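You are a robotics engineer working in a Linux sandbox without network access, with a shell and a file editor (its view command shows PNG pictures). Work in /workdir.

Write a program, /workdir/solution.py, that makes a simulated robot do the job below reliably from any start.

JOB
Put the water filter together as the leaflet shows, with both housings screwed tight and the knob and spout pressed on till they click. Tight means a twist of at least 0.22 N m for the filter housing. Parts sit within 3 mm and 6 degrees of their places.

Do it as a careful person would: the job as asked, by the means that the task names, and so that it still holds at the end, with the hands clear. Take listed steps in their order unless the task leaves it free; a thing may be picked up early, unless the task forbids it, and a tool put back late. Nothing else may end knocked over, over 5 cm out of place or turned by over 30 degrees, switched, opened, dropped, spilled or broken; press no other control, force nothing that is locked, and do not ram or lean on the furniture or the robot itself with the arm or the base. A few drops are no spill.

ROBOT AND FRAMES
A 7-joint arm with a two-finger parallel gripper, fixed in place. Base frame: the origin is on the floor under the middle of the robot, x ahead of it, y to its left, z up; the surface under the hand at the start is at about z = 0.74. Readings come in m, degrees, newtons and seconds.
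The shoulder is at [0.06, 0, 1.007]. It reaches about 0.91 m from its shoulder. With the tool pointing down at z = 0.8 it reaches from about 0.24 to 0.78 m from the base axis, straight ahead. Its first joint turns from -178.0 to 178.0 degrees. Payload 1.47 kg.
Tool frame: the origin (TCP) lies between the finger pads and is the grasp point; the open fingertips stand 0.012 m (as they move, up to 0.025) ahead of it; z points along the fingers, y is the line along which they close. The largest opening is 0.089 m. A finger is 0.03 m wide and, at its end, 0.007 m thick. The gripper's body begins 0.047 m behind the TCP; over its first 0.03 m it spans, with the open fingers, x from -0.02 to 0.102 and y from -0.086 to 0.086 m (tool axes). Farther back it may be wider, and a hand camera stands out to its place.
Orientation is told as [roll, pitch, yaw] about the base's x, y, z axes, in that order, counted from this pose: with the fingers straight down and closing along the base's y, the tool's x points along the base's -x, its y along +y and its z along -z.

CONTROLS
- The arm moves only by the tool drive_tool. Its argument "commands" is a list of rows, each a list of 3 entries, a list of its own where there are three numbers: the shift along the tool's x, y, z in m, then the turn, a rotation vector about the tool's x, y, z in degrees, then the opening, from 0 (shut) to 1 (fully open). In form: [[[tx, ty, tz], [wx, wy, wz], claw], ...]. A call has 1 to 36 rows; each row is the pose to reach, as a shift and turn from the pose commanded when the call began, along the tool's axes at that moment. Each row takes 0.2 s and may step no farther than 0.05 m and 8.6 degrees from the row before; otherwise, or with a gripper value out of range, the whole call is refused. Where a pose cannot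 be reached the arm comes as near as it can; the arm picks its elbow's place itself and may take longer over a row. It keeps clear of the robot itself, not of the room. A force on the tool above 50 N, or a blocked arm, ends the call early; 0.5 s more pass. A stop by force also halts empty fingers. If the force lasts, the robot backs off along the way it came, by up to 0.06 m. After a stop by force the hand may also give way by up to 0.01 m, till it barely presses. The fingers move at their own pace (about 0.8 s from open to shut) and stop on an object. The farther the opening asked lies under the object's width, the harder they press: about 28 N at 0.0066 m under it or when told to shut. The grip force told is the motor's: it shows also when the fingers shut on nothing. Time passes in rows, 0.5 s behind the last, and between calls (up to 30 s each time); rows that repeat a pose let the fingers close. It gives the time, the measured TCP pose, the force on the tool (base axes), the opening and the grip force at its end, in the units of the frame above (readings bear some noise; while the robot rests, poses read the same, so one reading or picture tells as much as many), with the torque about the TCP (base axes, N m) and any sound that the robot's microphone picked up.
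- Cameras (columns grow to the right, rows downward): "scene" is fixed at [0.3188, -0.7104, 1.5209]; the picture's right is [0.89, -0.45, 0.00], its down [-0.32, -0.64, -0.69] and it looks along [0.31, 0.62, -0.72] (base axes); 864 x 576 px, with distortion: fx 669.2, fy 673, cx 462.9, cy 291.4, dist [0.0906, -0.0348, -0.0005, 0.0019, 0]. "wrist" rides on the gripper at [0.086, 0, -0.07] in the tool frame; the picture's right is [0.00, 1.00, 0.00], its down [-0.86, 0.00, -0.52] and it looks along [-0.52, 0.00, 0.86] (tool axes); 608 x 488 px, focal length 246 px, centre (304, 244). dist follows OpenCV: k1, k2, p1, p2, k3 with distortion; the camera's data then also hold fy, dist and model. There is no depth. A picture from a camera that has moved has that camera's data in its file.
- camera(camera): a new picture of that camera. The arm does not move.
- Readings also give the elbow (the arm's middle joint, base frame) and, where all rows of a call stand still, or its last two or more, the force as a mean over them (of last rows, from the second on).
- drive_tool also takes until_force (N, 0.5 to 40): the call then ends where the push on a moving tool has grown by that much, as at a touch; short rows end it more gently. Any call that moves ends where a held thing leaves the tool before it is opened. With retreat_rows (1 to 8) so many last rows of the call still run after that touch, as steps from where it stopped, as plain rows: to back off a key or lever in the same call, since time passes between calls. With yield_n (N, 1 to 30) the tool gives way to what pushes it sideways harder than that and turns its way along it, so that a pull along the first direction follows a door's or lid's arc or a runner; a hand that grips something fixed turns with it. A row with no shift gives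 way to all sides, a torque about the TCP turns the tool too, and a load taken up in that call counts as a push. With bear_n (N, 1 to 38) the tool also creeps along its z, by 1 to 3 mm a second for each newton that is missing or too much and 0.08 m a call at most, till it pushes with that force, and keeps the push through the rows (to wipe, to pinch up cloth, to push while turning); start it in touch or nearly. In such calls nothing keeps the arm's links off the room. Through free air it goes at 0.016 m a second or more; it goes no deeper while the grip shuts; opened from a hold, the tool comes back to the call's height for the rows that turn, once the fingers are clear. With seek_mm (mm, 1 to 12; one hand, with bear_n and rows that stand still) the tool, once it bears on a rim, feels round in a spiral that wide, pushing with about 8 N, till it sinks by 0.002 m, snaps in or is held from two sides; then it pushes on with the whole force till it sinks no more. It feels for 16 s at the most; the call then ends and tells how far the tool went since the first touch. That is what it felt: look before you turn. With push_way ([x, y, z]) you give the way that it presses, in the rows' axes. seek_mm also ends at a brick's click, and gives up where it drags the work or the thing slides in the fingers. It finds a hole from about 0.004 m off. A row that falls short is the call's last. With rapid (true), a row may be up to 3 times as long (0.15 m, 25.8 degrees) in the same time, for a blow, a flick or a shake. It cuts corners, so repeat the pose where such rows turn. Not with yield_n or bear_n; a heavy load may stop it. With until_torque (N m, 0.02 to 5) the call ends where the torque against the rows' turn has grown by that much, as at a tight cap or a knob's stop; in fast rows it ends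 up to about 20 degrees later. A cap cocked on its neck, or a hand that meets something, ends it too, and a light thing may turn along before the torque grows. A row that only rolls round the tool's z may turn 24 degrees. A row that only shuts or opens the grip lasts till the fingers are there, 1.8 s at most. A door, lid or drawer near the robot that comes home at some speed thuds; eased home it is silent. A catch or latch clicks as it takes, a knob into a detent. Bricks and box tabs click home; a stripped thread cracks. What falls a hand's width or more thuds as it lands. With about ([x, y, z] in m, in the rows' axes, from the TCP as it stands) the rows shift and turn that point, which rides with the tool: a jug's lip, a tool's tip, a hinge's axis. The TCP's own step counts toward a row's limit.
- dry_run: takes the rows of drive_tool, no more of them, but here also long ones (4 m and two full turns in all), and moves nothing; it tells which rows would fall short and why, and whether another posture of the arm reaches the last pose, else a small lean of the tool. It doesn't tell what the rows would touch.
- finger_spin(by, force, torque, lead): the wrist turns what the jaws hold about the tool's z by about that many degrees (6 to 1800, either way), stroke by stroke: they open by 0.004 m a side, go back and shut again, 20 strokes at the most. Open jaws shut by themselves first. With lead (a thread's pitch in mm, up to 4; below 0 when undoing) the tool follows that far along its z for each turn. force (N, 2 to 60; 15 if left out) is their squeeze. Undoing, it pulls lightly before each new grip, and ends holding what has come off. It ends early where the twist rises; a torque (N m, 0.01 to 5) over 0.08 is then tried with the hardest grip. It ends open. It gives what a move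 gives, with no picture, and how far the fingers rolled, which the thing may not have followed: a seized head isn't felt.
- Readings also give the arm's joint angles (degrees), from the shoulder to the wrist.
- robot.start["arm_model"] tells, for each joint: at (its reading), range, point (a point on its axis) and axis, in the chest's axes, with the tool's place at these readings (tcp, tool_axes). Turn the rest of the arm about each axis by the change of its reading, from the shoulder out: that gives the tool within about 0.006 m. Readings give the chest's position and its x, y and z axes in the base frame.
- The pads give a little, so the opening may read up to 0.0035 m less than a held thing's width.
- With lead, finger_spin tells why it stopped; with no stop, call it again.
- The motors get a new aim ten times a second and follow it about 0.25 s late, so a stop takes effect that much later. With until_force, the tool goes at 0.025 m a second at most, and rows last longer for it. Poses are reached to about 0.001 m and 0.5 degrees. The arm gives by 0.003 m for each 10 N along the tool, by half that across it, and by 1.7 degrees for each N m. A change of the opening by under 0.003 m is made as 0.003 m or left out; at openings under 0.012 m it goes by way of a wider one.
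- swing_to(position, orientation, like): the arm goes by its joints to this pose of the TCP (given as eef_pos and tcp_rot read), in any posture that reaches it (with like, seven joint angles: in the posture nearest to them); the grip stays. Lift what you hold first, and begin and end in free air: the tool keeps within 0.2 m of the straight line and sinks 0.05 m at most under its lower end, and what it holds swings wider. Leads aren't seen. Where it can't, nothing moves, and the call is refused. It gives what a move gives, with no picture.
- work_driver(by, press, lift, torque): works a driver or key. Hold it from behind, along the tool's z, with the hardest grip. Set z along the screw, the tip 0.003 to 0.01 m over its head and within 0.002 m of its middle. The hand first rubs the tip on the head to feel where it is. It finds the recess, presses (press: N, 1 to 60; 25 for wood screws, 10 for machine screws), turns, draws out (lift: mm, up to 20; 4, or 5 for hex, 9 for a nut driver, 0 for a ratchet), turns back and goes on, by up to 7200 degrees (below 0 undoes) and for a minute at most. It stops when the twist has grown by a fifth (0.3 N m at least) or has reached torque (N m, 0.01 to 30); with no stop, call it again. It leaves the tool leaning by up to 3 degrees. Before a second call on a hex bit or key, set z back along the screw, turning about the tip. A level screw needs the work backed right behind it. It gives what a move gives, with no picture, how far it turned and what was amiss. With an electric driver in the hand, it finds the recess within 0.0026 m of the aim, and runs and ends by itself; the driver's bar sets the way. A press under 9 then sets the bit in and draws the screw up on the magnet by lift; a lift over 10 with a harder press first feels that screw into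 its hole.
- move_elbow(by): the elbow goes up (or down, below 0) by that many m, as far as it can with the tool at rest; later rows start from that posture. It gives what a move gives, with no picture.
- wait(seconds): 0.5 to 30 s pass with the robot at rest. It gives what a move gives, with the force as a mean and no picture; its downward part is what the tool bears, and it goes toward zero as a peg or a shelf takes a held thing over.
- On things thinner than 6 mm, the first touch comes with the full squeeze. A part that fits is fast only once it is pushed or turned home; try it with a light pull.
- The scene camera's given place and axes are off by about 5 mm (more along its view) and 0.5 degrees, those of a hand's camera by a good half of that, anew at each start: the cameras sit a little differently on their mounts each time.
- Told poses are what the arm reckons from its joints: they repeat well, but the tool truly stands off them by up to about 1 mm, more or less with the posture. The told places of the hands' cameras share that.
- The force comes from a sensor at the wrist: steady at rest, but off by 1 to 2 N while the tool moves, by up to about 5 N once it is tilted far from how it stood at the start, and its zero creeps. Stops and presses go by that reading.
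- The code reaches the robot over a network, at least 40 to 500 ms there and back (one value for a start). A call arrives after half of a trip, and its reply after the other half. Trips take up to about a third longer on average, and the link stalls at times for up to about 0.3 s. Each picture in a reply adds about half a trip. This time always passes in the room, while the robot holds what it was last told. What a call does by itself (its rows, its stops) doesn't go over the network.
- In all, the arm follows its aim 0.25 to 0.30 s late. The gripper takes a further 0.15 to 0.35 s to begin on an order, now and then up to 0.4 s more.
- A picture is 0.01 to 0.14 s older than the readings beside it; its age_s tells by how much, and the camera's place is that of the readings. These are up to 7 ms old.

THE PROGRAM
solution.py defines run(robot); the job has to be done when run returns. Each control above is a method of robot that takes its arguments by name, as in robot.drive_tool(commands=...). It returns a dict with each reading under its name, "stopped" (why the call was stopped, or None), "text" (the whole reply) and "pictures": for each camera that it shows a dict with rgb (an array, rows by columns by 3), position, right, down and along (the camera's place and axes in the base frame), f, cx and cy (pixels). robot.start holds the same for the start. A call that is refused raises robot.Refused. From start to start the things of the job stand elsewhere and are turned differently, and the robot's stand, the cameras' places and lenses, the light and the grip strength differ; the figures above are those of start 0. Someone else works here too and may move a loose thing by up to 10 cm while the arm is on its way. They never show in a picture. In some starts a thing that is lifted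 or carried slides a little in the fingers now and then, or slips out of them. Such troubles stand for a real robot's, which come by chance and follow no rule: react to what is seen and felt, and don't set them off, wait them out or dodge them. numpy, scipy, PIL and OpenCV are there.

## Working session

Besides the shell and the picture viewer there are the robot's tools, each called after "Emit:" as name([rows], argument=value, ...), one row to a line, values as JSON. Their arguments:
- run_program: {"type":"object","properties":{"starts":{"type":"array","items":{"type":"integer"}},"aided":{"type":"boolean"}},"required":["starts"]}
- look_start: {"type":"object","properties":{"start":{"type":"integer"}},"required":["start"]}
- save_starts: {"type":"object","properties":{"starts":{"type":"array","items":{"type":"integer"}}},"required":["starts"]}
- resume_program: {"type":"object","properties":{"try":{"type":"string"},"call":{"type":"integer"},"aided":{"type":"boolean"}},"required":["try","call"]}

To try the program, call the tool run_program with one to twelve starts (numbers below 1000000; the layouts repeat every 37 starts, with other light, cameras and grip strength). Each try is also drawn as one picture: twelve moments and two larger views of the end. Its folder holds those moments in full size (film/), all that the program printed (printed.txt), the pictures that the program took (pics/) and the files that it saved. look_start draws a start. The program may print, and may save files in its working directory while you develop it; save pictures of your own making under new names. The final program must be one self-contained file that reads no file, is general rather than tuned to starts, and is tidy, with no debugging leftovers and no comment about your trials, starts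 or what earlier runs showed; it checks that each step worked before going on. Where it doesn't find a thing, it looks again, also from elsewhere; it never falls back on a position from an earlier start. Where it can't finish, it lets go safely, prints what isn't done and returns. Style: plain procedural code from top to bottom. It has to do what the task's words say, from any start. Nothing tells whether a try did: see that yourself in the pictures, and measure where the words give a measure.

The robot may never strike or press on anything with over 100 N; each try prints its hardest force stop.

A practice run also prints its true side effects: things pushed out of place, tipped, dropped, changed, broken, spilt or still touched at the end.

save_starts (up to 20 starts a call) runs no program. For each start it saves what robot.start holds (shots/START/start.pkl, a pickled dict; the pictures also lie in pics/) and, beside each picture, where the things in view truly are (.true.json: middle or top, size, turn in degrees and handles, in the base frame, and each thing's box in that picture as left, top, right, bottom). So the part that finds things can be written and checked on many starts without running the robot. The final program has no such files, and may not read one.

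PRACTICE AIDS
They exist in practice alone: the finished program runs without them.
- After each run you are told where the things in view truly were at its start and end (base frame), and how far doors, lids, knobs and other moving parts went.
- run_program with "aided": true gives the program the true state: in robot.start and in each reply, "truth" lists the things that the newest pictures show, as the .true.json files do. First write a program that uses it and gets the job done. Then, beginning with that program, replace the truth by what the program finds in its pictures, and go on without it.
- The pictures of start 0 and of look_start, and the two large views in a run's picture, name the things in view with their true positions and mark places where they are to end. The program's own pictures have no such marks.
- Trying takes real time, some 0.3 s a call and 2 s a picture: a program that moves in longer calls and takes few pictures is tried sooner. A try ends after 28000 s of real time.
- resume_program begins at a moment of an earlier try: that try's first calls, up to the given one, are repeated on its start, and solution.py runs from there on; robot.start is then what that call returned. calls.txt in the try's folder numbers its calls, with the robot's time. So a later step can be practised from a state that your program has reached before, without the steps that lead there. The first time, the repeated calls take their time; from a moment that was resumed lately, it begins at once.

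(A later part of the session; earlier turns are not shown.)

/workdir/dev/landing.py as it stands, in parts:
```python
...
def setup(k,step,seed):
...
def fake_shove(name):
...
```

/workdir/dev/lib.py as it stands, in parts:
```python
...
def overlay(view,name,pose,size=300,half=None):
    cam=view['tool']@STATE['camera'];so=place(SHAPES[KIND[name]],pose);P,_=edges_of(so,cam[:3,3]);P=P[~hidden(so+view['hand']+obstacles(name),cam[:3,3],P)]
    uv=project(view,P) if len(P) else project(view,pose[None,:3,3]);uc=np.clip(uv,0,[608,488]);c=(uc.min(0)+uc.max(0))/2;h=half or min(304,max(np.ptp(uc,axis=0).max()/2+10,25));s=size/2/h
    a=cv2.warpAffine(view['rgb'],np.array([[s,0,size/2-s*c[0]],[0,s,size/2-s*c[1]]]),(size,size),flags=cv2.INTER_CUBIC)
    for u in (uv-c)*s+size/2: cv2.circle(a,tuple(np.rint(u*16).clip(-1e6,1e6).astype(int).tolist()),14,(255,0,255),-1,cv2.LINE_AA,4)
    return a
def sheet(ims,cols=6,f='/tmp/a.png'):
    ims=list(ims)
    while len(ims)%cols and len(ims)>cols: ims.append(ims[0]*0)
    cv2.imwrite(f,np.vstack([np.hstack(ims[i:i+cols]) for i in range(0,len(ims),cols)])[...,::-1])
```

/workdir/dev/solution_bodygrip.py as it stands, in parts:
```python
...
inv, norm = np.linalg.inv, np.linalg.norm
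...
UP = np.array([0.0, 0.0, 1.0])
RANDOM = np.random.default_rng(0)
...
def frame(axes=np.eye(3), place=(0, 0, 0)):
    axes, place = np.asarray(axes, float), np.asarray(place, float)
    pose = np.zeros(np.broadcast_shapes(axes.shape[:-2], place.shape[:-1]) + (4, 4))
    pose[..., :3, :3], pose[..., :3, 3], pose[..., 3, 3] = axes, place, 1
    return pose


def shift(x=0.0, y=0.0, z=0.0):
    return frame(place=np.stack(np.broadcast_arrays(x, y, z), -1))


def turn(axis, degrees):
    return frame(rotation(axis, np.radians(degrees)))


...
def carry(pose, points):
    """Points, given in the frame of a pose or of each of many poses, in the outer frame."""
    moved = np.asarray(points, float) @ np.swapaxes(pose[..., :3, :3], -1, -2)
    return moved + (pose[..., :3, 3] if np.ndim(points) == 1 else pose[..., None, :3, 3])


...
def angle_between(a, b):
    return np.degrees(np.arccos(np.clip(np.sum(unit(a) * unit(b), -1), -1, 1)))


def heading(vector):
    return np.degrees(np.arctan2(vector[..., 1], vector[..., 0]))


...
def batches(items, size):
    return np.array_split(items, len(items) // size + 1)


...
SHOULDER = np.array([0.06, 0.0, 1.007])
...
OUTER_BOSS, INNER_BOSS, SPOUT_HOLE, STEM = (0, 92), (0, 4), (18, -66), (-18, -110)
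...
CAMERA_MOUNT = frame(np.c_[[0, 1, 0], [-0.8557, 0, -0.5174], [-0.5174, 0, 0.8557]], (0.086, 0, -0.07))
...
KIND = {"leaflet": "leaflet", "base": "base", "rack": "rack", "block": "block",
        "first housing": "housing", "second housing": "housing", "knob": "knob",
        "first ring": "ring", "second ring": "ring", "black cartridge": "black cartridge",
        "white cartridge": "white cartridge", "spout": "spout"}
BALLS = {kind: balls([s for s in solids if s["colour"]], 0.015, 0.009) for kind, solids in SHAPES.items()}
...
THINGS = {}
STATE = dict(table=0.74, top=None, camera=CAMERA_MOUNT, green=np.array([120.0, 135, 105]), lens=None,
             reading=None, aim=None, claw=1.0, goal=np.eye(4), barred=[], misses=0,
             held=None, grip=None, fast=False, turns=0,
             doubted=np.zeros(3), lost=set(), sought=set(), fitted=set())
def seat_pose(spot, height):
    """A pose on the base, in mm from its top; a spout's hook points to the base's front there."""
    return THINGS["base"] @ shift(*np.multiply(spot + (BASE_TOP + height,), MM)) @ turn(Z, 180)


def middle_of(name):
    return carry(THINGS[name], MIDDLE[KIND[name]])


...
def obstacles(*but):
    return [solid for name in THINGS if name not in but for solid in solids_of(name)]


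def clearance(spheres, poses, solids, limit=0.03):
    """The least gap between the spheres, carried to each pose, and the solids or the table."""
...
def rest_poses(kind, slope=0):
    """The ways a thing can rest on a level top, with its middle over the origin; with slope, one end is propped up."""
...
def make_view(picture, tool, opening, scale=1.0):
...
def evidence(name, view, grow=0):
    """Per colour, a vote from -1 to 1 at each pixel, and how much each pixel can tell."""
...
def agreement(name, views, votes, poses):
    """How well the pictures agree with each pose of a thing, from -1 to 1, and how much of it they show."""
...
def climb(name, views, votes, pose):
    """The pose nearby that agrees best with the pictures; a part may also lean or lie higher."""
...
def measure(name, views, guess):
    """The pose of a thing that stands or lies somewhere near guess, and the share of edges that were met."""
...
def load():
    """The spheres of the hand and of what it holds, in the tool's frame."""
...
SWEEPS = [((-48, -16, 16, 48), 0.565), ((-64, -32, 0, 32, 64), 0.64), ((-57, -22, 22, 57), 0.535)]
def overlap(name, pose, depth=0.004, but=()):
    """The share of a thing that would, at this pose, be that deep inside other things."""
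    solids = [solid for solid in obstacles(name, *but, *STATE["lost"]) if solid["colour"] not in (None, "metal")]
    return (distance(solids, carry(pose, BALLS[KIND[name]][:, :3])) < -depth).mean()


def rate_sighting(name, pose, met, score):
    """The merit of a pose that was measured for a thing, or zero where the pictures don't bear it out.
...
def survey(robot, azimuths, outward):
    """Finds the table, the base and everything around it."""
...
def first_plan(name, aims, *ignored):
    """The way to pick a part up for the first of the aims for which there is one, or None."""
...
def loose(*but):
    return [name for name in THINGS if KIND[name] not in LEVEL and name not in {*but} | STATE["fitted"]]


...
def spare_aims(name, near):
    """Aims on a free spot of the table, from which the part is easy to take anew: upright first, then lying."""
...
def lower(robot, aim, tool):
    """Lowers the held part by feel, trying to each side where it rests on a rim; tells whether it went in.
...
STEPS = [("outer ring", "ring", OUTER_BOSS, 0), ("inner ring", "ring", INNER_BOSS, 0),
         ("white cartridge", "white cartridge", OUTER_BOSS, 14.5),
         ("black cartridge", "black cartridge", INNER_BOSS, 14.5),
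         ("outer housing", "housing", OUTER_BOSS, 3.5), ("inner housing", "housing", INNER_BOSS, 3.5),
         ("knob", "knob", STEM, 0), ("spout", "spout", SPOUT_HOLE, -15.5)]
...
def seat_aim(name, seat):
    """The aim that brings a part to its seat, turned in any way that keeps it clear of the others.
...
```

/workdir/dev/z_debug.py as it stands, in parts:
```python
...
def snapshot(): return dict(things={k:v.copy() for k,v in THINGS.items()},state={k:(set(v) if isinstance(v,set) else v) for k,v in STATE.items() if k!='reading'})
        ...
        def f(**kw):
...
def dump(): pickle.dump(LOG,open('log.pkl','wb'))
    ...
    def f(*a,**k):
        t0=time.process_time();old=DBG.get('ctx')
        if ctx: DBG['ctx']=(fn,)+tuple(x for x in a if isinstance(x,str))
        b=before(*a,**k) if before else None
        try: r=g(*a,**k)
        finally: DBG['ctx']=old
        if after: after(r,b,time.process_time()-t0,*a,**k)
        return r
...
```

View /tmp/a.png

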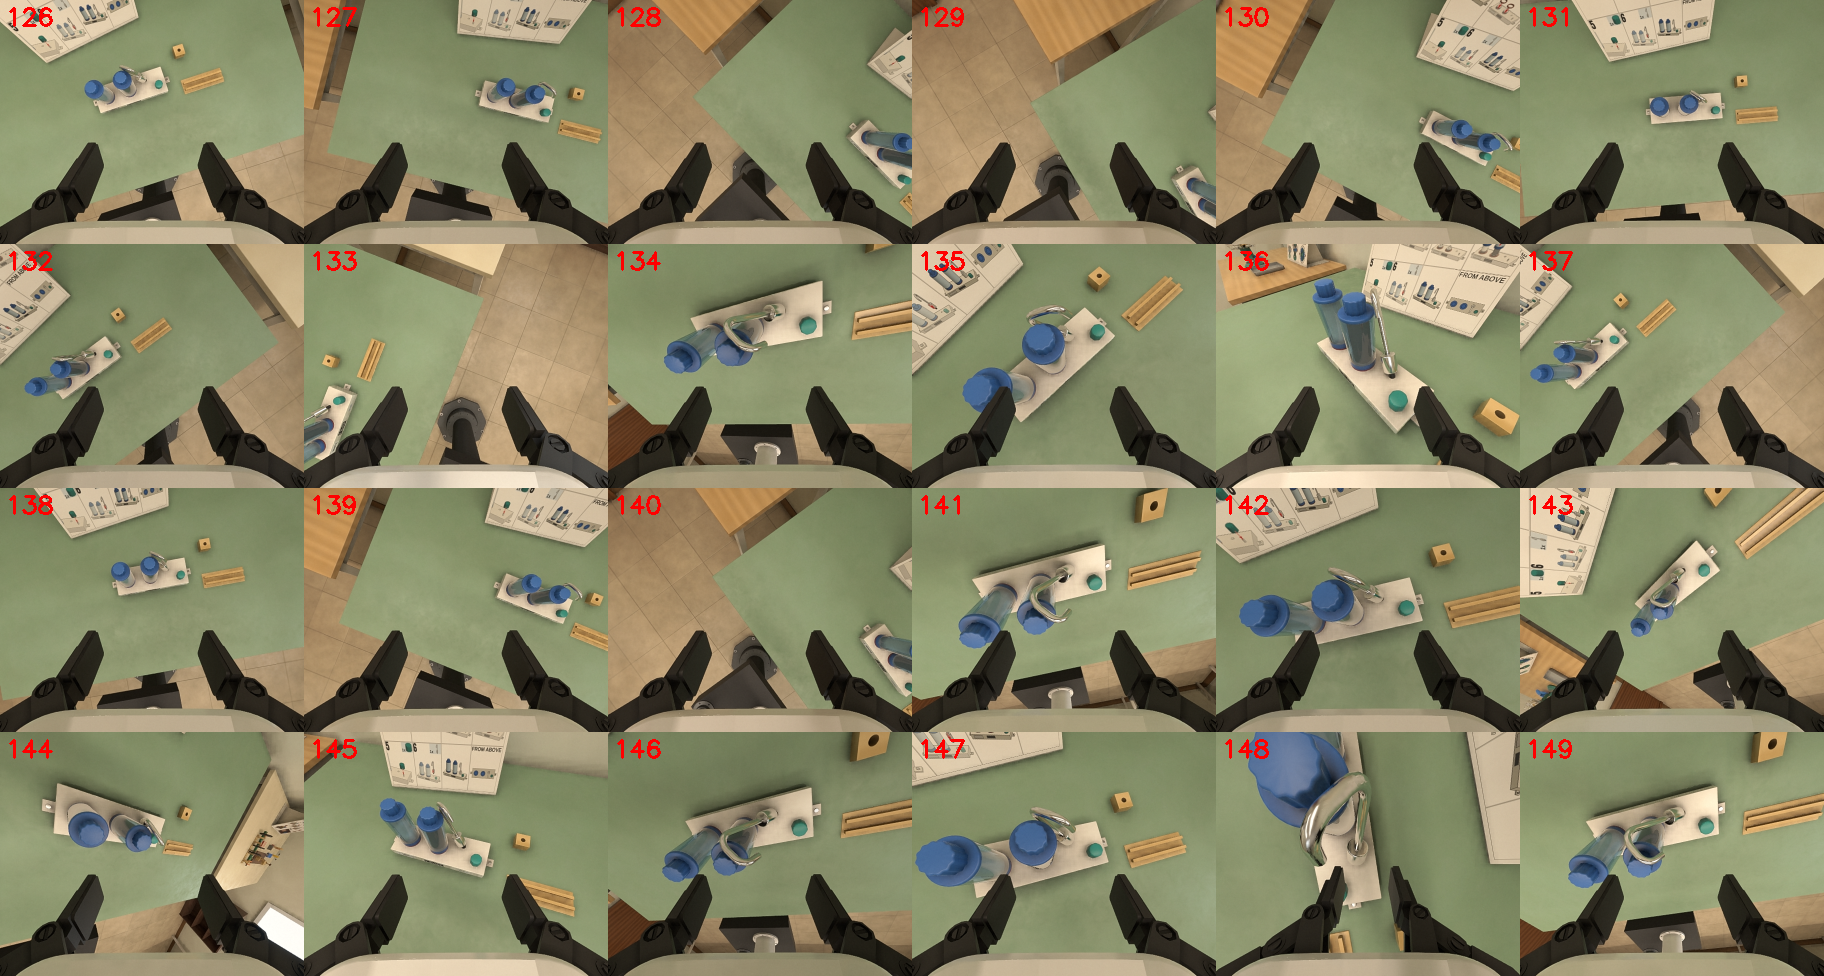

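```bash
cd /workdir; cat dev/src/d_fit.py; sed -n '/^def make_view/,/^def /p;/^def search/,$p' dev/src/c_vision.py; grep -n "def in_socket" -A8 dev/src/*.py; sed -n 122,172p dev/src/b_things.py; cat runs/075_start223/pics/$(ls runs/075_start223/pics | grep json | head -3 | tail -1); head -c 600 /dev/null
```

```text
# ---------------------------------------------------------------- measuring a thing by its edges

def edges_of(solids, eye):
    """Points on the edges of the solids as seen from the eye, and the edges' directions there."""
    points, tangents = [], []
    for solid in solids:
        half, lines, circles = solid["half"], [], []
        if solid["colour"] is None:
            continue
        if solid["bore"] is None:
            corners = np.array([[1, 1, 1], [1, -1, 1], [-1, -1, 1], [-1, 1, 1]]) * half
            lines = list(zip(corners, np.roll(corners, 1, 0)))
        else:
            x, y, _ = carry(inv(solid["pose"]), eye)
            if np.hypot(x, y) > 1.05 * half[0] and half[2] > 0.003:
                for side in (1, -1):
                    rim = rotation(Z, np.arctan2(y, x) + side * np.arccos(half[0] / np.hypot(x, y))) @ [half[0], 0, 0]
                    lines.append((rim - half[2] * UP, rim + half[2] * UP))
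            if half[0] > 0.005 and solid["colour"] != "blue":
                circles = [(radius, z) for radius in (half[0], solid["bore"]) if radius for z in (half[2], -half[2])]
        for start, end in lines:
            count = int(np.clip(norm(end - start) / 0.004, 2, 30))
            points.append(carry(solid["pose"], start + (end - start) * (np.arange(count)[:, None] + 0.5) / count))
            tangents.append(np.tile(solid["pose"][:3, :3] @ unit(end - start), (count, 1)))
        for radius, z in circles:
            spokes = rotation(Z, np.linspace(0, 2 * np.pi, int(np.clip(radius / 0.0006, 12, 40)), endpoint=False))
            points.append(carry(solid["pose"], spokes @ [radius, 0, z]))
            tangents.append(spokes[:, :, 1] @ solid["pose"][:3, :3].T)
    return np.vstack(points), np.vstack(tangents)


def nearest_edge(image, pixels, normals, window):
    """How far along its normal the likeliest edge lies from each pixel, and how strong it is."""
    steps = np.arange(-window - 2, window + 2.1, 0.5)
    aside = np.array([-1, 0, 1])[:, None, None, None] * (normals[:, None, ::-1] * [-1, 1])
    spots = pixels[:, None] + steps[:, None] * normals[:, None] + aside
    profile = np.stack([map_coordinates(image[..., channel], [spots[..., 1], spots[..., 0]], order=1, mode="nearest")
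                        for channel in range(image.shape[2])], -1).mean(0)
    slope, steps = norm(profile[:, 2:] - profile[:, :-2], axis=-1), steps[1:-1]
    peaks = (slope >= np.roll(slope, 1, 1)) & (slope >= np.roll(slope, -1, 1)) & (np.abs(steps) <= window)
    best = np.argmax(peaks * np.tanh(slope / 0.2) * np.exp(-0.5 * (steps / window) ** 2), 1)[:, None]
    strength = np.take_along_axis(slope * peaks, best, 1)
    weight = np.maximum(slope - 0.6 * strength, 0) * (np.abs(steps - steps[best]) <= 1.5) + 1e-9
    return (weight * steps).sum(1) / weight.sum(1), strength[:, 0]


def edge_equations(name, view, pose, window):
    """Linear equations, one for each visible edge point, for a step of the thing and a step of the camera."""
    kind = KIND[name]
    camera = view["tool"] @ STATE["camera"]
    solids = place(SHAPES[kind], pose)
    points, tangents = edges_of(solids, camera[:3, 3])
    pixels = project(view, points)
    keep = ((pixels > 6) & (pixels < np.array(view["size"][::-1]) - 6)).all(1)
    keep &= (carry(inv(camera), points)[:, 2] > 0.02) & (points[:, 2] > STATE["table"] - 0.02)
    keep[keep] = ~hidden(solids + view["hand"] + obstacles(name), camera[:3, 3], points[keep])
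    points, tangents, pixels = points[keep], tangents[keep], pixels[keep]
    normals = unit(project(view, points + 1e-4 * tangents) - pixels)[:, ::-1] * [1, -1]
    image = view["image"]
    if window > 2.5 or kind == "spout":
        image = np.dstack([0.3 * image, view["maps"][MARKS[kind][0][0]]])
    offset, strength = nearest_edge(image, pixels, normals, window)
    local = carry(inv(camera), points)
    slope = np.c_[normals, -(normals * local[:, :2]).sum(1) / local[:, 2]] * view["focal"] / local[:, 2:]
    outer = slope @ camera[:3, :3].T
    rows = np.c_[outer, np.cross(points - carry(pose, MIDDLE[kind]), outer), -slope, -np.cross(local, slope)]
    return rows, offset, ramp(strength, 0.03, 0.09)


def fit(name, views, start, slack, axes=np.eye(3), calibrate=False, windows=(8, 5, 3, 2, 2, 2)):
    """Lays the thing's edges on those in the pictures; gives its pose and the share of edges that were met.

    slack is how far it may be off from start along and about the axes, in mm and degrees.
    """
    middle, pose = MIDDLE[KIND[name]], start
    slack = np.r_[np.multiply(slack[:3], MM), np.radians(slack[3:]), [0.004] * 3, [0.007] * 3]
    firmness = np.diag(1 / slack) @ np.kron(np.diag([1, 1, 0, 0]), axes.T) + np.diag(np.r_[[0] * 6, 1 / slack[6:]])
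    free = 12 if calibrate else 6
    firmness = (firmness.T @ firmness)[:free, :free]
    for window in windows:
        rows, offset, trust = (np.concatenate(part) for part in
                               zip(*[edge_equations(name, view, pose, window) for view in views]))
        rows, step = rows[:, :free], np.zeros(free)
        so_far = np.r_[difference(pose, start, carry(start, middle)),
                       difference(inv(CAMERA_MOUNT) @ STATE["camera"], np.eye(4), np.zeros(3))][:free]
        for scale in (window, window / 2, window / 4, window / 4):
            weight = trust / (1 + ((offset - rows @ step) / scale) ** 2) / (window / 2) ** 2
            step = np.linalg.solve(rows.T * weight @ rows + firmness, rows.T * weight @ offset - firmness @ so_far)
        pose = nudge(step[:6], carry(pose, middle)) @ pose
        if calibrate:
            STATE["camera"] = STATE["camera"] @ nudge(step[6:], np.zeros(3))
    return pose, np.sum(trust * (np.abs(offset - rows @ step) < 1.0)) / (len(trust) + 10)


def tidy(kind, pose):
    """The same pose with a round part's meaningless spin taken out, and either-way parts top up."""
    if kind in LEVEL or kind == "spout":
        return pose
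    if kind in ("ring", "white cartridge", "black cartridge") and pose[2, 2] < -0.3:
        pose = pose @ end_over_end(kind)
    return along(pose[:3, 2], pose[:3, 3])


def laid_flat(name, pose):
    """The resting pose that a measured pose comes close to, or None if the thing leans on something."""
    kind = KIND[name]
    middle, rests = carry(pose, MIDDLE[kind]), rest_poses(kind)
    for rest in rests + [rests[0] @ end_over_end(kind)] * (kind == "knob"):
        yaw = heading(pose[:3, 2]) - heading(rest[:3, 2]) if abs(rest[2, 2]) < 0.5 else heading(pose[:3, 0])
        flat = shift(middle[0], middle[1], support(name, middle[None])[0]) @ turn(Z, yaw) @ rest
        tilt = max(angle_between(flat[:3, axis], pose[:3, axis]) for axis in ((0, 2) if kind == "spout" else (2,)))
        if abs(carry(flat, MIDDLE[kind])[2] - middle[2]) < 0.002 and np.radians(tilt) * SIZE[kind] < 0.003:
            return flat
    return None


def in_socket(pose):
    """Whether a spout at this pose stands in its socket."""
    return norm(pose[:3, 3] - seat_pose(SPOUT_HOLE, -14.5)[:3, 3]) < 0.01 and pose[2, 2] > 0.98


def measure(name, views, guess):
    """The pose of a thing that stands or lies somewhere near guess, and the share of edges that were met."""
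    kind = KIND[name]
    if kind in LEVEL:
        return fit(name, views, guess, (10, 10, 0.1, 0.01, 0.01, 10))
    if kind == "spout" and in_socket(guess):
        upright = frame(rotation(Z, np.radians(heading(guess[:3, 0]))), seat_pose(SPOUT_HOLE, -14.5)[:3, 3])
        return fit(name, views, upright, (0.4, 0.4, 0.15, 1, 1, 10))
    pose, met = fit(name, views, guess, (6, 6, 4, 6, 6, 10))
    flat = laid_flat(name, pose)
    if flat is not None:
        pose, met = fit(name, views, flat, (3, 3, 0.05, 0.02, 0.02, 3), windows=(2, 2, 2))
    return tidy(kind, pose), met


def make_view(picture, tool, opening, scale=1.0):
    rgb = cv2.resize(picture["rgb"], None, fx=scale, fy=scale, interpolation=cv2.INTER_AREA).astype(np.float32)
    centre = (np.array([picture["cx"], picture["cy"]]) + 0.5) * scale - 0.5
    maps = colour_maps(rgb)
    STATE["lens"] = dict(size=rgb.shape[:2], focal=picture["f"] * scale, centre=centre)
    return dict(STATE["lens"], maps=maps, tool=tool, opening=opening, hand=place(hand_shape(opening), tool),
                image=cv2.GaussianBlur(rgb, (0, 0), 0.5) / STATE["green"].astype(np.float32))


def project(view, points):
def search(name, views, around=(0.45, 0.0), radius=1.1):
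    """The poses of a thing that agree best with the pictures, as (pose, agreement), the best first."""
    kind = KIND[name]
    rough, votes = [evidence(name, view, 1) for view in views], [evidence(name, view) for view in views]
    steps = np.arange(-radius, radius, max(0.004, SIZE[kind] / 18))
    grid = np.stack(np.meshgrid(around[0] + steps, around[1] + steps, [STATE["table"]]), -1).reshape(-1, 3)
    grid = grid[on_table(grid) > 0]
    if not len(grid):
        return []
    fallen = name in STATE["lost"] and kind not in LEVEL
    guesses = [resting_guesses(name, views, rough, grid, rest, slope != 0)
               for slope in ((0, 21, -17) if fallen else (0,)) for rest in rest_poses(kind, slope)]
    if fallen or kind == "ring" and name in THINGS:
        guesses.append(tumbled_guesses(name, views, rough, grid))
    found, ends = [], np.array([MIDDLE[kind], MIDDLE[kind] + (0, 0.1 * (kind == "base"), 0.05)])
    for poses in guesses:
        if len(poses):
            scores = [agreement(name, views, rough, some)[0] for some in batches(poses, 2000)]
            poses = poses[np.argsort(-np.concatenate(scores))]
        for _ in range(3):
            if len(poses):
                found.append(climb(name, views, votes, poses[0]))
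                poses = poses[norm(carry(poses, ends) - carry(poses[0], ends), axis=-1).max(1) > 0.03]
    return sorted(found, key=lambda item: -item[1])


dev/src/d_fit.py:117:def in_socket(pose):
dev/src/d_fit.py-118-    """Whether a spout at this pose stands in its socket."""
dev/src/d_fit.py-119-    return norm(pose[:3, 3] - seat_pose(SPOUT_HOLE, -14.5)[:3, 3]) < 0.01 and pose[2, 2] > 0.98
dev/src/d_fit.py-120-
dev/src/d_fit.py-121-
dev/src/d_fit.py-122-def measure(name, views, guess):
dev/src/d_fit.py-123-    """The pose of a thing that stands or lies somewhere near guess, and the share of edges that were met."""
dev/src/d_fit.py-124-    kind = KIND[name]
dev/src/d_fit.py-125-    if kind in LEVEL:
BALLS = {kind: balls([s for s in solids if s["colour"]], 0.015, 0.009) for kind, solids in SHAPES.items()}
MIDDLE = {kind: (b[:, :3].min(0) + b[:, :3].max(0)) / 2 for kind, b in BALLS.items()}
THINGS = {}
STATE = dict(table=0.74, top=None, camera=CAMERA_MOUNT, green=np.array([120.0, 135, 105]), lens=None,
             reading=None, aim=None, claw=1.0, goal=np.eye(4), barred=[], misses=0,
             held=None, grip=None, fast=False, turns=0,
             doubted=np.zeros(3), lost=set(), sought=set(), fitted=set())


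def seat_pose(spot, height):
    """A pose on the base, in mm from its top; a spout's hook points to the base's front there."""
    return THINGS["base"] @ shift(*np.multiply(spot + (BASE_TOP + height,), MM)) @ turn(Z, 180)


def middle_of(name):
    return carry(THINGS[name], MIDDLE[KIND[name]])


def points_of(name):
    return carry(THINGS[name], BALLS[KIND[name]][:, :3])


def solids_of(name):
    return place(SHAPES[KIND[name]], THINGS[name])


def obstacles(*but):
    return [solid for name in THINGS if name not in but for solid in solids_of(name)]


def clearance(spheres, poses, solids, limit=0.03):
    """The least gap between the spheres, carried to each pose, and the solids or the table."""
    least = []
    for some in batches(poses.reshape(-1, 4, 4), 100000 // len(spheres)):
        points = carry(some, spheres[:, :3])
        gaps = np.minimum(distance(solids, points, limit + spheres[:, 3].max()), points[..., 2] - STATE["table"])
        least.append((gaps - spheres[:, 3]).min(-1))
    return np.minimum(np.concatenate(least), limit).reshape(poses.shape[:-2])


def on_table(points):
    """How far inside the table's edge the points lie."""
    inside = np.inf
    for corner, following in zip(STATE["top"], np.roll(STATE["top"], -1, 0)):
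        inside = np.minimum(inside, (points[..., :2] - corner) @ (unit(following - corner)[::-1] * [-1, 1]))
    return inside


def end_over_end(kind):
    return nudge([0, 0, 0, np.pi, 0, 0], MIDDLE[kind])

{"position": [0.3655, -0.3389, 1.2487], "right": [-0.7428, -0.6696, -0.0021], "down": [-0.6696, 0.7428, -0.0055], "along": [0.0053, -0.0026, -1.0], "f": 246.3, "cx": 304.0, "cy": 244.0, "age_s": 0.026}
```

```bash
cd /workdir; sed -n '/^def evidence/,/^def search/p' dev/src/c_vision.py; ls runs/075_start223/pics | head -8; cat runs/075_start223/pics/000_wrist.json; echo; cat runs/075_start223/pics/004_wrist.json
```

```text
def evidence(name, view, grow=0):
    """Per colour, a vote from -1 to 1 at each pixel, and how much each pixel can tell."""
    kind = KIND[name]
    colours = [colour for colour, _, _ in MARKS[kind]]
    alike = {"paper", colours[0]} | ({"white", "black"} if kind == "spout" else set())
    others = [other for other in THINGS if other != name and other not in STATE["lost"]]
    blind = [solid for other in others if MARKS[KIND[other]][0][0] in alike for solid in solids_of(other)]
    seen = ~outline(view, view["hand"], 8) & ~outline(view, blind, 2)
    rows, columns = np.mgrid[:view["size"][0]:4, :view["size"][1]:4]
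    camera = view["tool"] @ STATE["camera"]
    rays = np.dstack([(np.dstack([columns, rows]) - view["centre"]) / view["focal"], rows * 0 + 1]) @ camera[:3, :3].T
    ground = camera[:3, 3] + rays * (STATE["table"] - camera[2, 3]) / np.minimum(rays[..., 2:], -1e-6)
    if kind in ("leaflet", "base", "rack", "block", "spout", "white cartridge", "black cartridge"):
        seen &= cv2.resize((on_table(ground) > 0.01).astype(np.uint8), view["size"][::-1]) > 0
    against = np.where(outline(view, obstacles(name), 1), 0.3, 1).astype(np.float32) * seen
    votes = {}
    for colour in colours:
        fits = cv2.dilate(np.float32(view["maps"][colour]) * seen, np.ones((2 * grow + 1,) * 2, np.uint8)) * seen
        votes[colour] = np.float16(np.dstack([fits - (1 - fits) * against, fits + (1 - fits) * against]))
    return votes


def agreement(name, views, votes, poses):
    """How well the pictures agree with each pose of a thing, from -1 to 1, and how much of it they show."""
    marks = MARKS[KIND[name]]
    sums = sum(sample(vote[colour], project(view, carry(poses, points))).mean(-2) * weight
               for colour, points, weight in marks for view, vote in zip(views, votes))
    sums /= sum(weight for _, _, weight in marks)
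    return sums[..., 0] / (sums[..., 1] + 0.3), sums[..., 1]


def support(name, points):
    """The height of the level top under each point."""
    height = np.full(points.shape[:-1], STATE["table"])
    for other, half, top in (("rack", (0.02, 0.085), 0.012), ("base", (0.05, 0.14), BASE_TOP * MM)):
        if other in THINGS and KIND[name] not in LEVEL:
            height[(np.abs(carry(inv(THINGS[other]), points)[..., :2]) < half).all(-1)] += top
    return height


def main_colour(name, views, votes, spots):
    """The sum of the pictures' votes for a thing's main colour at each spot."""
    colour = MARKS[KIND[name]][0][0]
    return sum(sample(vote[colour], project(view, spots))[:, 0] for view, vote in zip(views, votes))


def resting_guesses(name, views, votes, grid, rest, propped):
    """Poses of a resting thing, spread over the points of a grid on the table where its main colour shows."""
    kind = KIND[name]
    anchor = carry(rest, ANCHOR[kind])
    spots = np.c_[grid[:, :2], anchor[2] + (grid[:, 2] if propped else support(name, grid))]
    grid = grid[main_colour(name, views, votes, spots) > 0.2]
    yaws = turn(Z, np.arange(0, 360, 6.0 if SIZE[kind] > 0.07 else 15.0))
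    spot, yaw = np.divmod(RANDOM.permutation(len(grid) * len(yaws))[:30000], len(yaws))
    poses = frame(place=grid[spot]) @ yaws[yaw] @ shift(*-anchor[:2]) @ rest
    if not propped:
        poses[:, 2, 3] += support(name, carry(poses, MIDDLE[kind])) - STATE["table"]
    return poses


def tumbled_guesses(name, views, votes, grid):
    """Poses of a part, turned in any way and at any height over the grid where its main colour shows."""
    kind = KIND[name]
    spots = (grid[:, None] + np.arange(0.002, 0.1, 0.0045)[:, None] * UP).reshape(-1, 3)
    weights = np.maximum(main_colour(name, views, votes, spots), 0).astype(float) ** 4 + 1e-12
    spots = RANDOM.choice(spots, 30000, p=weights / weights.sum())
    axes = Rotation.from_quat(RANDOM.normal(size=(len(spots), 4))).as_matrix()
    poses = frame(axes, spots - axes @ ANCHOR[kind])
    return poses[carry(poses, MIDDLE[kind] * [[1, 1, 0], [1, 1, 2]])[..., 2].min(1) > STATE["table"]]


def climb(name, views, votes, pose):
    """The pose nearby that agrees best with the pictures; a part may also lean or lie higher."""
    kind = KIND[name]
    size, pivot = SIZE[kind], carry(pose, MIDDLE[kind])
    lean = 0.0 if kind in LEVEL else 0.6
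    spread = np.array([1, 1, lean, lean / size, lean / size, 1 / size]) * max(0.005, size / 15)
    best = np.zeros(6)
    for _ in range(8):
        steps = spread * RANDOM.normal(size=(120, 6))
        steps[::2, 2:5] *= 0.2
        steps += best
        score = agreement(name, views, votes, nudge(steps, pivot) @ pose)[0]
        score -= 0.1 * np.tanh((np.abs(steps[:, 2]) + norm(steps[:, 3:5], axis=1) * size) / 0.012)
        best = steps[np.argsort(-score)[:8]].mean(0)
        spread *= 0.75
    return nudge(best, pivot) @ pose, score.max()


def search(name, views, around=(0.45, 0.0), radius=1.1):
000_scene.json
000_scene.png
000_wrist.json
000_wrist.png
004_wrist.json
004_wrist.png
007_wrist.json
007_wrist.png
{"position": [0.3261, -0.319, 1.1143], "right": [-0.0025, 1.0, -0.0006], "down": [0.8559, 0.0023, 0.5173], "along": [0.5173, 0.0007, -0.8559], "f": 246.3, "cx": 304.0, "cy": 244.0, "age_s": 0.032}
{"position": [0.3655, -0.3389, 1.2487], "right": [-0.7428, -0.6696, -0.0021], "down": [-0.6696, 0.7428, -0.0055], "along": [0.0053, -0.0026, -1.0], "f": 246.3, "cx": 304.0, "cy": 244.0, "age_s": 0.026}
```

```bash
cd /workdir; cat > dev/replay.py <<'E'
# rebuilds the state of a try without a log from its pictures
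exec(open('/workdir/dev/lib.py').read())
import json
def pictures(run): return sorted(glob.glob(f'/workdir/runs/{run}/pics/*_wrist.png'),key=lambda f:int(os.path.basename(f).split('_')[0]))
def view_at(f,opening=0.0889):
    j=json.load(open(f[:-3]+'json'));rgb=cv2.imread(f)[...,::-1].copy()
    R=Rotation.from_matrix(np.c_[j['right'],j['down'],j['along']]).as_matrix()
    return dict(make_view(dict(j,rgb=rgb),frame(R,j['position'])@inv(CAMERA_MOUNT),opening),rgb=rgb)
def resurvey(F):
    g=globals();it=iter(range(1,99))
    g['overview']=lambda robot,az,out=0:[view_at(F[next(it)]) for _ in az]
    g['close_views']=lambda robot,n,t,a,count,**k:[view_at(F[next(it)]) for _ in range(count)]
    survey(None,*SWEEPS[0])
E
cat > /tmp/r223.py <<'E'
exec(open('/workdir/dev/replay.py').read())
F=pictures('075_start223');resurvey(F)
for n in THINGS: _print(n,middle_of(n))
for n,s in zip(['first ring','second ring','white cartridge','black cartridge','first housing','second housing','knob'],STEPS):
    THINGS[n]=seat_pose(*s[2:]);STATE['fitted'].add(n)
pickle.dump(snapshot(),open('/tmp/s223.pkl','wb'))
for i in list(range(106,160))+list(range(300,320)):
    j=json.load(open(F[i][:-3]+'json'));_print(i,round(j['position'][2],2),end='; ')
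E
python3 /tmp/r223.py
```

```text
leaflet [ 0.9657 -0.0015  0.8687]
base [ 0.6399 -0.0989  0.7742]
rack [ 0.5908 -0.3889  0.7447]
block [ 0.7301 -0.3287  0.7518]
first housing [0.6976 0.0831 0.7678]
second housing [0.735  0.3166 0.7678]
knob [ 0.7689 -0.4948  0.7498]
first ring [ 0.5909 -0.434   0.7538]
second ring [ 0.5907 -0.3439  0.7538]
black cartridge [ 0.474  -0.0684  0.7873]
white cartridge [ 0.5496 -0.1662  0.7874]
spout [ 0.7797 -0.0254  0.7503]
106 0.93; 107 0.92; 108 0.82; 109 1.25; 110 1.25; 111 1.25; 112 1.25; 113 1.02; 114 1.02; 115 1.11; 116 1.08; 117 1.12; 118 1.25; 119 1.25; 120 1.25; 121 1.25; 122 1.03; 123 1.0; 124 1.0; 125 1.25; 126 1.25; 127 1.25; 128 1.25; 129 1.25; 130 1.25; 131 1.25; 132 1.25; 133 1.25; 134 1.04; 135 1.04; 136 0.98; 137 1.25; 138 1.25; 139 1.25; 140 1.25; 141 1.03; 142 1.04; 143 1.13; 144 1.09; 145 1.09; 146 1.03; 147 1.03; 148 0.97; 149 1.03; 150 1.03; 151 1.12; 152 1.09; 153 1.12; 154 1.25; 155 1.25; 156 1.25; 157 1.25; 158 1.01; 159 0.89; 300 1.25; 301 1.25; 302 1.25; 303 1.02; 304 0.95; 305 0.95; 306 1.25; 307 1.25; 308 1.25; 309 1.25; 310 1.02; 311 1.02; 312 1.12; 313 1.12; 314 1.08; 315 0.95; 316 0.94; 317 0.96; 318 1.02; 319 1.02; 
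```

```bash
cd /workdir; cat > /tmp/r223b.py <<'E'
exec(open('/workdir/dev/replay.py').read())
F=pictures('075_start223');S=pickle.load(open('/tmp/s223.pkl','rb'));THINGS.update(S['things']);STATE.update(S['state'])
seat=seat_pose(*STEPS[7][2:])
Z_=[json.load(open(f[:-3]+'json'))['position'][2] for f in F]
groups=[];cur=[]
for i in range(113,315):
    if Z_[i]<1.2: cur.append(i)
    elif cur: groups.append(cur);cur=[]
groups.append(cur)
G=[]
for g in groups:
    G+= [g] if len(g)<=3 else [g[:2],g[2:5]] if len(g)==5 else [g[:3]]
def leaning(count=8000):
    feet=seat_pose(SPOUT_HOLE,-2)[:3,3]+RANDOM.normal(0,0.003,(count,3))
    return frame(place=feet)@turn(Z,RANDOM.uniform(0,360,count))@turn(Y,RANDOM.uniform(0,30,count))@turn(Z,RANDOM.uniform(0,360,count))
ims=[]
for g in G[:14]:
    views=[view_at(F[i]) for i in g]
    THINGS['spout']=seat.copy();STATE['lost']={'spout'}
    rough,votes=[evidence('spout',v,1) for v in views],[evidence('spout',v) for v in views]
    P=leaning();sc=np.concatenate([agreement('spout',views,rough,s)[0] for s in batches(P,2000)]);P=P[np.argsort(-sc)]
    out=[]
    for p in P[:3]:
        p,s=climb('spout',views,votes,p);q,met=measure('spout',views,p);a=agreement('spout',views,votes,q)[0]
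        out.append((rate_sighting('spout',q,met,a),met,a,s,q))
    m,met,a,s,q=max(out,key=lambda o:o[1]+o[2]/2)
    _print(g,'merit %.2f met %.2f agr %.2f climb %.2f ov %.2f/%.2f'%(m,met,a,s,overlap('spout',q,0.001),overlap('spout',q)),np.round(carry(inv(seat),q[:3,3])*1e3),'lean %.0f dir %.0f yaw %.0f'%(angle_between(q[:3,2],UP),heading(q[:3,2]),heading(q[:3,0])))
    ims+=[overlay(v,'spout',q,260) for v in views[:2]]
sheet(ims[:21],7)
E
python3 /tmp/r223b.py
```

```text
[113, 114] merit 0.00 met 0.22 agr 0.38 climb 0.47 ov 0.00/0.00 [-1. -3. 10.] lean 14 dir 81 yaw 97
[115, 116, 117] merit 0.00 met 0.38 agr 0.45 climb 0.52 ov 0.12/0.08 [ 1.  1. 14.] lean 21 dir 68 yaw 151
[122, 123, 124] merit 0.91 met 0.71 agr 0.40 climb 0.54 ov 0.00/0.00 [ 0.  2. 12.] lean 29 dir 73 yaw -135
[134, 135, 136] merit 0.50 met 0.35 agr 0.45 climb 0.51 ov 0.00/0.00 [ -4. -11.  14.] lean 27 dir 84 yaw -120
[141, 142, 143] merit 0.00 met 0.50 agr 0.41 climb 0.49 ov 0.23/0.12 [-0. -1.  8.] lean 24 dir 70 yaw 169
[158, 159, 160] merit 0.00 met 0.23 agr 0.58 climb 0.58 ov 0.00/0.00 [ 0.  1. 14.] lean 16 dir 94 yaw -165
[165, 166, 167] merit 0.00 met 0.31 agr 0.50 climb 0.51 ov 0.23/0.12 [-4. -7. 11.] lean 14 dir 99 yaw 114
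[172, 173] merit 0.00 met 0.27 agr 0.45 climb 0.50 ov 0.00/0.00 [-3. -2. 11.] lean 19 dir 119 yaw 37
[174, 175, 176] merit 0.73 met 0.41 agr 0.65 climb 0.68 ov 0.00/0.00 [ -3. -13.  15.] lean 25 dir 70 yaw 111
[181, 182, 183] merit 0.00 met 0.54 agr 0.43 climb 0.44 ov 0.23/0.12 [ 1. -4.  7.] lean 28 dir 67 yaw -180
[188, 189, 190] merit 0.00 met 0.31 agr 0.39 climb 0.48 ov 0.04/0.00 [-1. -2.  7.] lean 18 dir 77 yaw 99
[195, 196] merit 0.00 met 0.42 agr 0.46 climb 0.48 ov 0.15/0.15 [-6. -6.  9.] lean 24 dir 83 yaw 167
[197, 198, 199] merit 0.00 met 0.44 agr 0.39 climb 0.54 ov 0.12/0.00 [-2. -6.  7.] lean 24 dir 67 yaw 146
[204, 205, 206] merit 0.70 met 0.43 agr 0.54 climb 0.61 ov 0.00/0.00 [-4. -1. 10.] lean 30 dir 79 yaw -95
```

View /tmp/a.png

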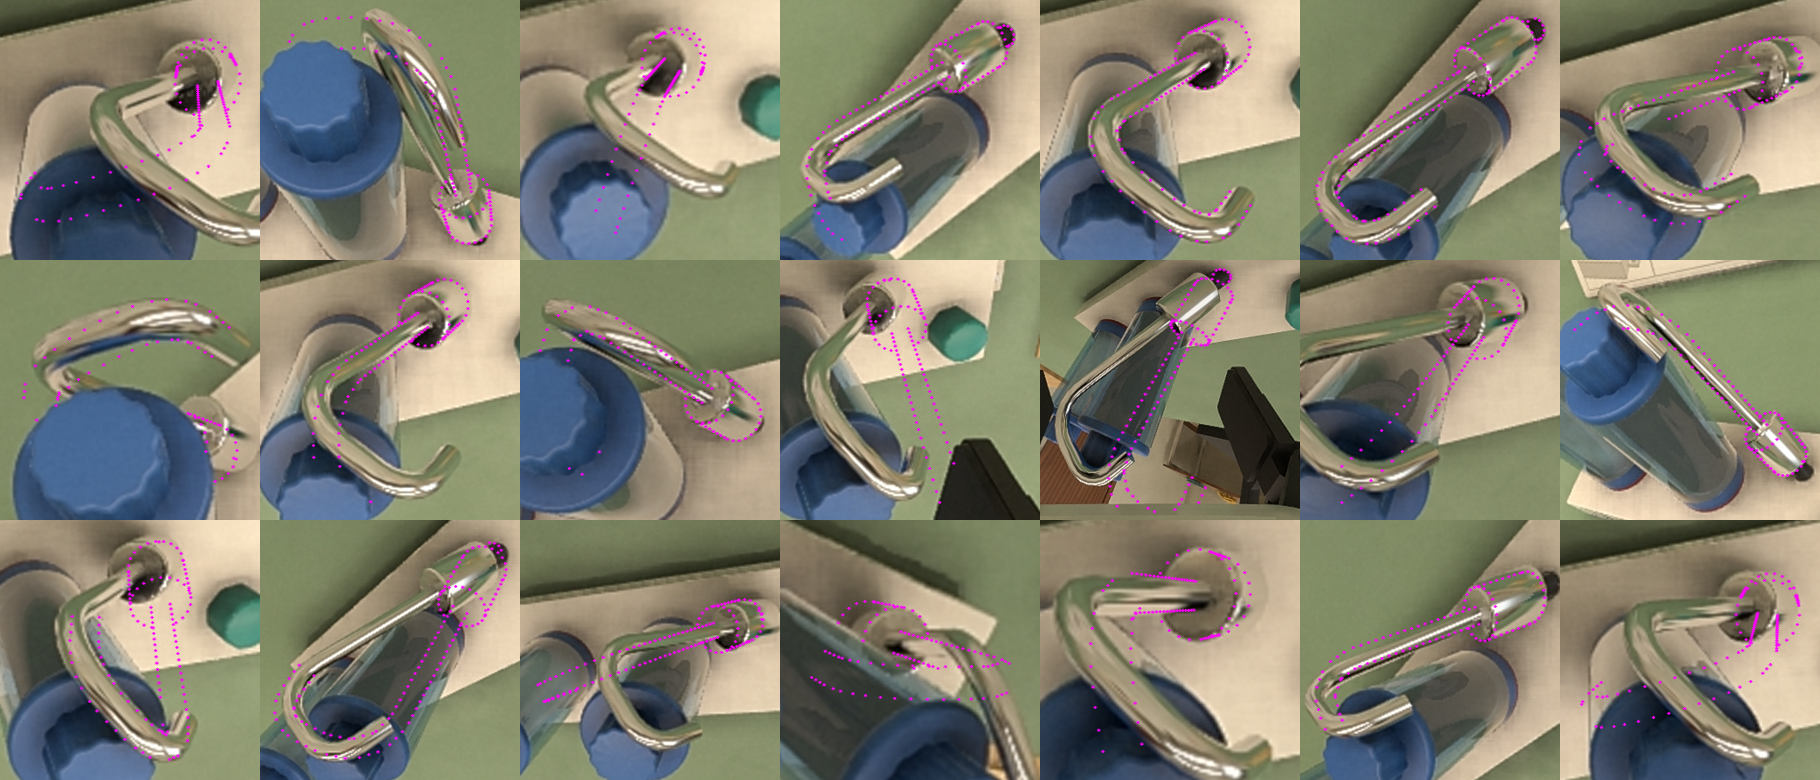

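```bash
cd /workdir; cat > /tmp/r223c.py <<'E'
exec(open('/tmp/r223b.py').read().split('def leaning')[0])
def propped(count=20000):
    foot=seat_pose(SPOUT_HOLE,-3)
    poses=foot@turn(Z,RANDOM.uniform(0,360,count))@turn(Y,RANDOM.uniform(8,40,count))@turn(Z,RANDOM.uniform(0,360,count))
    gaps=clearance(BALLS['spout'],poses,obstacles('spout','base'))
    return poses[np.abs(gaps)<0.002]
ims=[]
for g in G[:21]:
    views=[view_at(F[i]) for i in g];t=time.time()
    THINGS['spout']=seat.copy();STATE['lost']={'spout'}
    rough,votes=[evidence('spout',v,1) for v in views],[evidence('spout',v) for v in views]
    P=propped();n=len(P);sc=agreement('spout',views,rough,P)[0];P=P[np.argsort(-sc)]
    out=[]
    for p in P[:30]:
        q,met=measure('spout',views,p);a=agreement('spout',views,votes,q)[0]
        out.append((rate_sighting('spout',q,met,a),met,a,len(out),q))
    m,met,a,s,q=max(out,key=lambda o:o[0])
    _print(g,n,'merit %.2f met %.2f agr %.2f rank %d ov %.2f/%.2f'%(m,met,a,s,overlap('spout',q,0.001),overlap('spout',q)),np.round(carry(inv(seat),q[:3,3])*1e3),'lean %.0f dir %.0f yaw %.0f'%(angle_between(q[:3,2],UP),heading(q[:3,2]),heading(q[:3,0])),'%.0fs'%(time.time()-t),flush=True)
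    ims+=[overlay(v,'spout',q,260) for v in views[:1]]
sheet(ims[:21],7)
E
python3 /tmp/r223c.py
```

```text
[113, 114] 642 merit 0.73 met 0.64 agr 0.17 rank 1 ov 0.00/0.00 [ 0.  2. 12.] lean 30 dir 74 yaw -135 3s
[115, 116, 117] 637 merit 0.83 met 0.66 agr 0.34 rank 5 ov 0.00/0.00 [-0.  1. 12.] lean 29 dir 74 yaw -134 4s
[122, 123, 124] 618 merit 0.65 met 0.54 agr 0.22 rank 28 ov 0.00/0.00 [ 0.  2. 13.] lean 30 dir 73 yaw -147 4s
[134, 135, 136] 639 merit 0.66 met 0.51 agr 0.30 rank 12 ov 0.00/0.00 [-0.  1. 12.] lean 29 dir 74 yaw 107 4s
[141, 142, 143] 627 merit 0.81 met 0.59 agr 0.44 rank 4 ov 0.00/0.00 [ 0.  1. 11.] lean 29 dir 74 yaw -138 5s
[158, 159, 160] 670 merit 0.68 met 0.66 agr 0.03 rank 26 ov 0.00/0.00 [ 1.  1. 13.] lean 36 dir 71 yaw -143 4s
[165, 166, 167] 620 merit 0.71 met 0.67 agr 0.09 rank 5 ov 0.00/0.00 [ 1.  2. 13.] lean 36 dir 71 yaw -143 4s
[172, 173] 622 merit 0.57 met 0.49 agr 0.17 rank 7 ov 0.00/0.00 [ 3. -3. 12.] lean 32 dir 61 yaw -158 3s
[174, 175, 176] 641 merit 1.07 met 0.73 agr 0.68 rank 1 ov 0.00/0.00 [ 1.  2. 13.] lean 36 dir 71 yaw -143 5s
[181, 182, 183] 624 merit 0.91 met 0.69 agr 0.44 rank 1 ov 0.00/0.00 [ 1.  2. 13.] lean 36 dir 71 yaw -143 5s
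[188, 189, 190] 657 merit 0.96 met 0.72 agr 0.48 rank 0 ov 0.00/0.00 [ 0.  2. 13.] lean 36 dir 72 yaw -143 5s
[195, 196] 645 merit 0.72 met 0.67 agr 0.11 rank 3 ov 0.00/0.00 [ 1.  2. 12.] lean 36 dir 71 yaw -146 3s
[197, 198, 199] 652 merit 0.98 met 0.68 agr 0.59 rank 7 ov 0.00/0.00 [ 0.  2. 12.] lean 36 dir 71 yaw -143 4s
[204, 205, 206] 651 merit 0.82 met 0.56 agr 0.52 rank 0 ov 0.00/0.00 [ 1.  2. 13.] lean 36 dir 71 yaw 136 4s
[211, 212, 213] 645 merit 0.90 met 0.67 agr 0.46 rank 16 ov 0.00/0.00 [ 0.  2. 13.] lean 36 dir 72 yaw -143 4s
[218, 219] 621 merit 0.79 met 0.35 agr 0.37 rank 2 ov 0.04/0.00 [ 1. -8.  5.] lean 10 dir 138 yaw 57 3s
[220, 221, 222] 617 merit 0.95 met 0.68 agr 0.53 rank 20 ov 0.00/0.00 [ 0.  1. 12.] lean 36 dir 71 yaw -143 4s
[227, 228, 229] 620 merit 0.79 met 0.53 agr 0.54 rank 0 ov 0.00/0.00 [ 0.  0. 11.] lean 33 dir 70 yaw 132 4s
[234, 235, 236] 600 merit 0.75 met 0.50 agr 0.50 rank 2 ov 0.00/0.00 [ 0.  1. 12.] lean 35 dir 71 yaw 137 4s
[241, 242] 593 merit 0.71 met 0.55 agr 0.32 rank 7 ov 0.00/0.00 [ 1.  0. 11.] lean 33 dir 70 yaw 138 3s
[243, 244, 245] 641 merit 0.69 met 0.67 agr 0.04 rank 0 ov 0.00/0.00 [ 0.  1. 12.] lean 36 dir 71 yaw -143 4s
```

View /tmp/a.png

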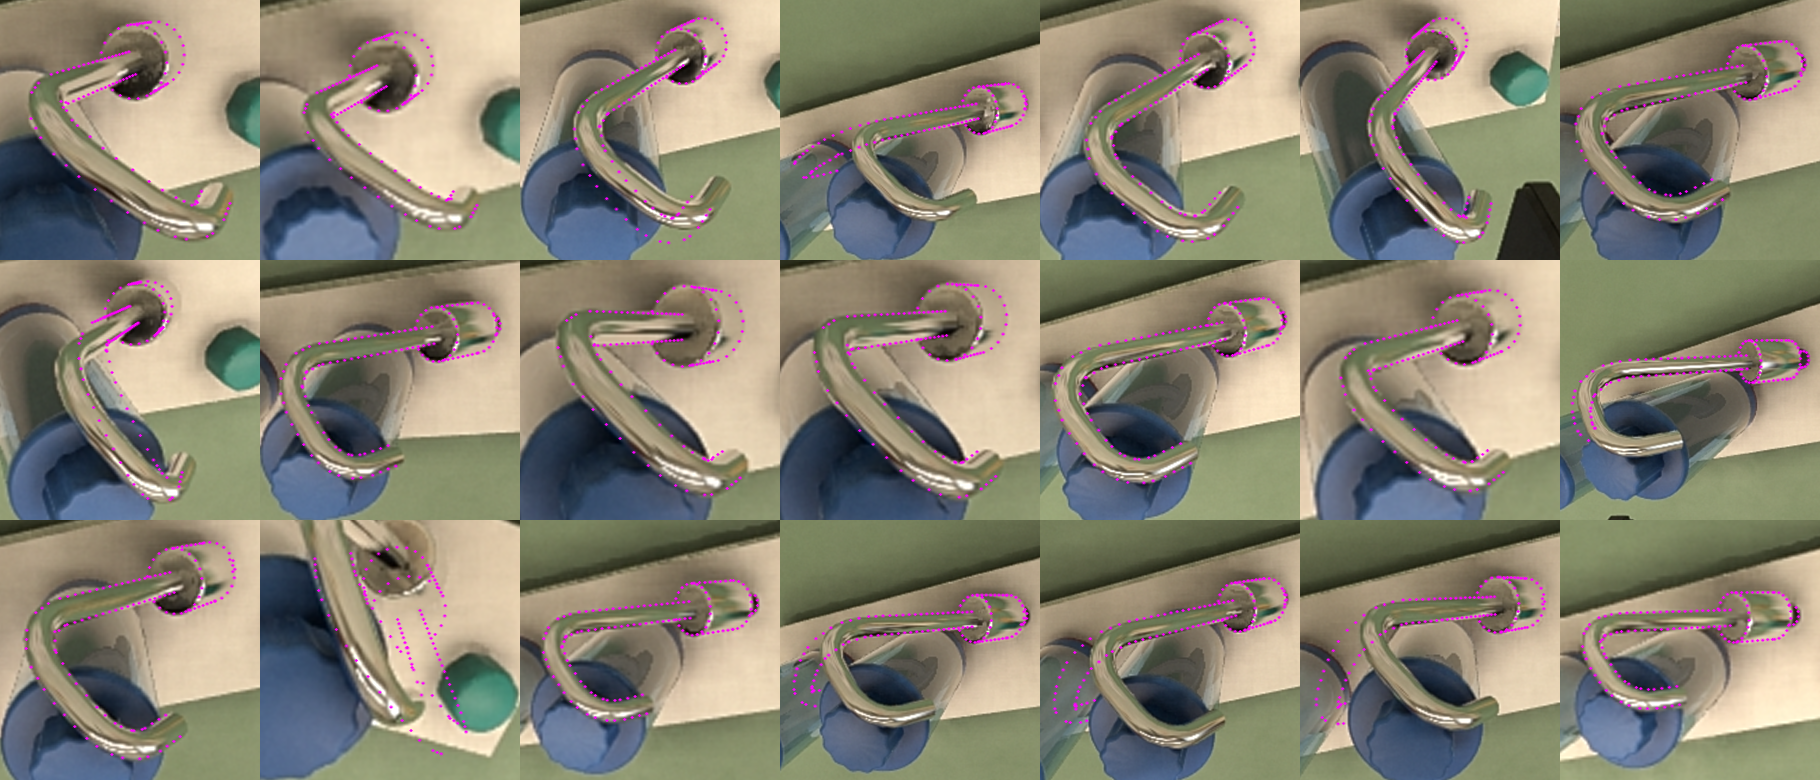

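```bash
cd /workdir; nproc; cat > dev/farmap.py <<'E'
import sys;ARGS=sys.argv[1:];sys.argv=sys.argv[:1]
exec(open('/workdir/dev/landing.py').read())
step=int(ARGS[0])
for r in map(float,ARGS[1].split(',')):
  row=[]
  for yaw in range(0,360,45):
    name,seat=setup(34,step,0);kind=KIND[name];az=31
    p=carry(shift(*SHOULDER[:2],STATE['table'])@turn(Z,az),[r,0,0])
    THINGS[name]=shift(*p)@turn(Z,az+yaw)@rest_poses(kind)[-1]
    for o in loose(name):
        if norm(middle_of(o)-p)<0.2: del THINGS[o]
    out=''
    for _ in range(8):
        aims=[seat_aim(name,seat)]+spare_aims(name,carry(THINGS['base'],(-0.2,0,0)))
        plan=first_plan(name,aims)
        if plan: out+='P';break
        out+=fake_shove(name)
        if out[-2:].lower()=='nn': break
    row.append(out)
  _print(kind,r,' '.join(f'{o:9}' for o in row),flush=True)
E
for a in "5 0.78,0.81" "5 0.84,0.87" "5 0.89,0.915" "3 0.80,0.83,0.86,0.89"; do OMP_NUM_THREADS=1 timeout 560 python3 dev/farmap.py $a & done; wait
```

```text
2
black cartridge 0.8 P         P         P         P         P         P         P         P        
housing 0.78 P         P         P         P         P         P         P         P        
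housing 0.89 NN        P         P         NN        NN        P         P         P        
housing 0.84 sP        P         P         P         P         P         P         P        
black cartridge 0.83 ssssNN    P         P         P         ssNN      P         P         P        
housing 0.81 P         P         P         P         P         P         P         P        
housing 0.87 sNN       P         P         P         P         P         P         P        
housing 0.915 nn        NsNN      NN        NN        nn        NN        P         NN       
black cartridge 0.86 sNN       P         P         sNN       sNN       P         P         sNN      
black cartridge 0.89 NN        sNN       P         NN        NN        NsP       P         NN       
```

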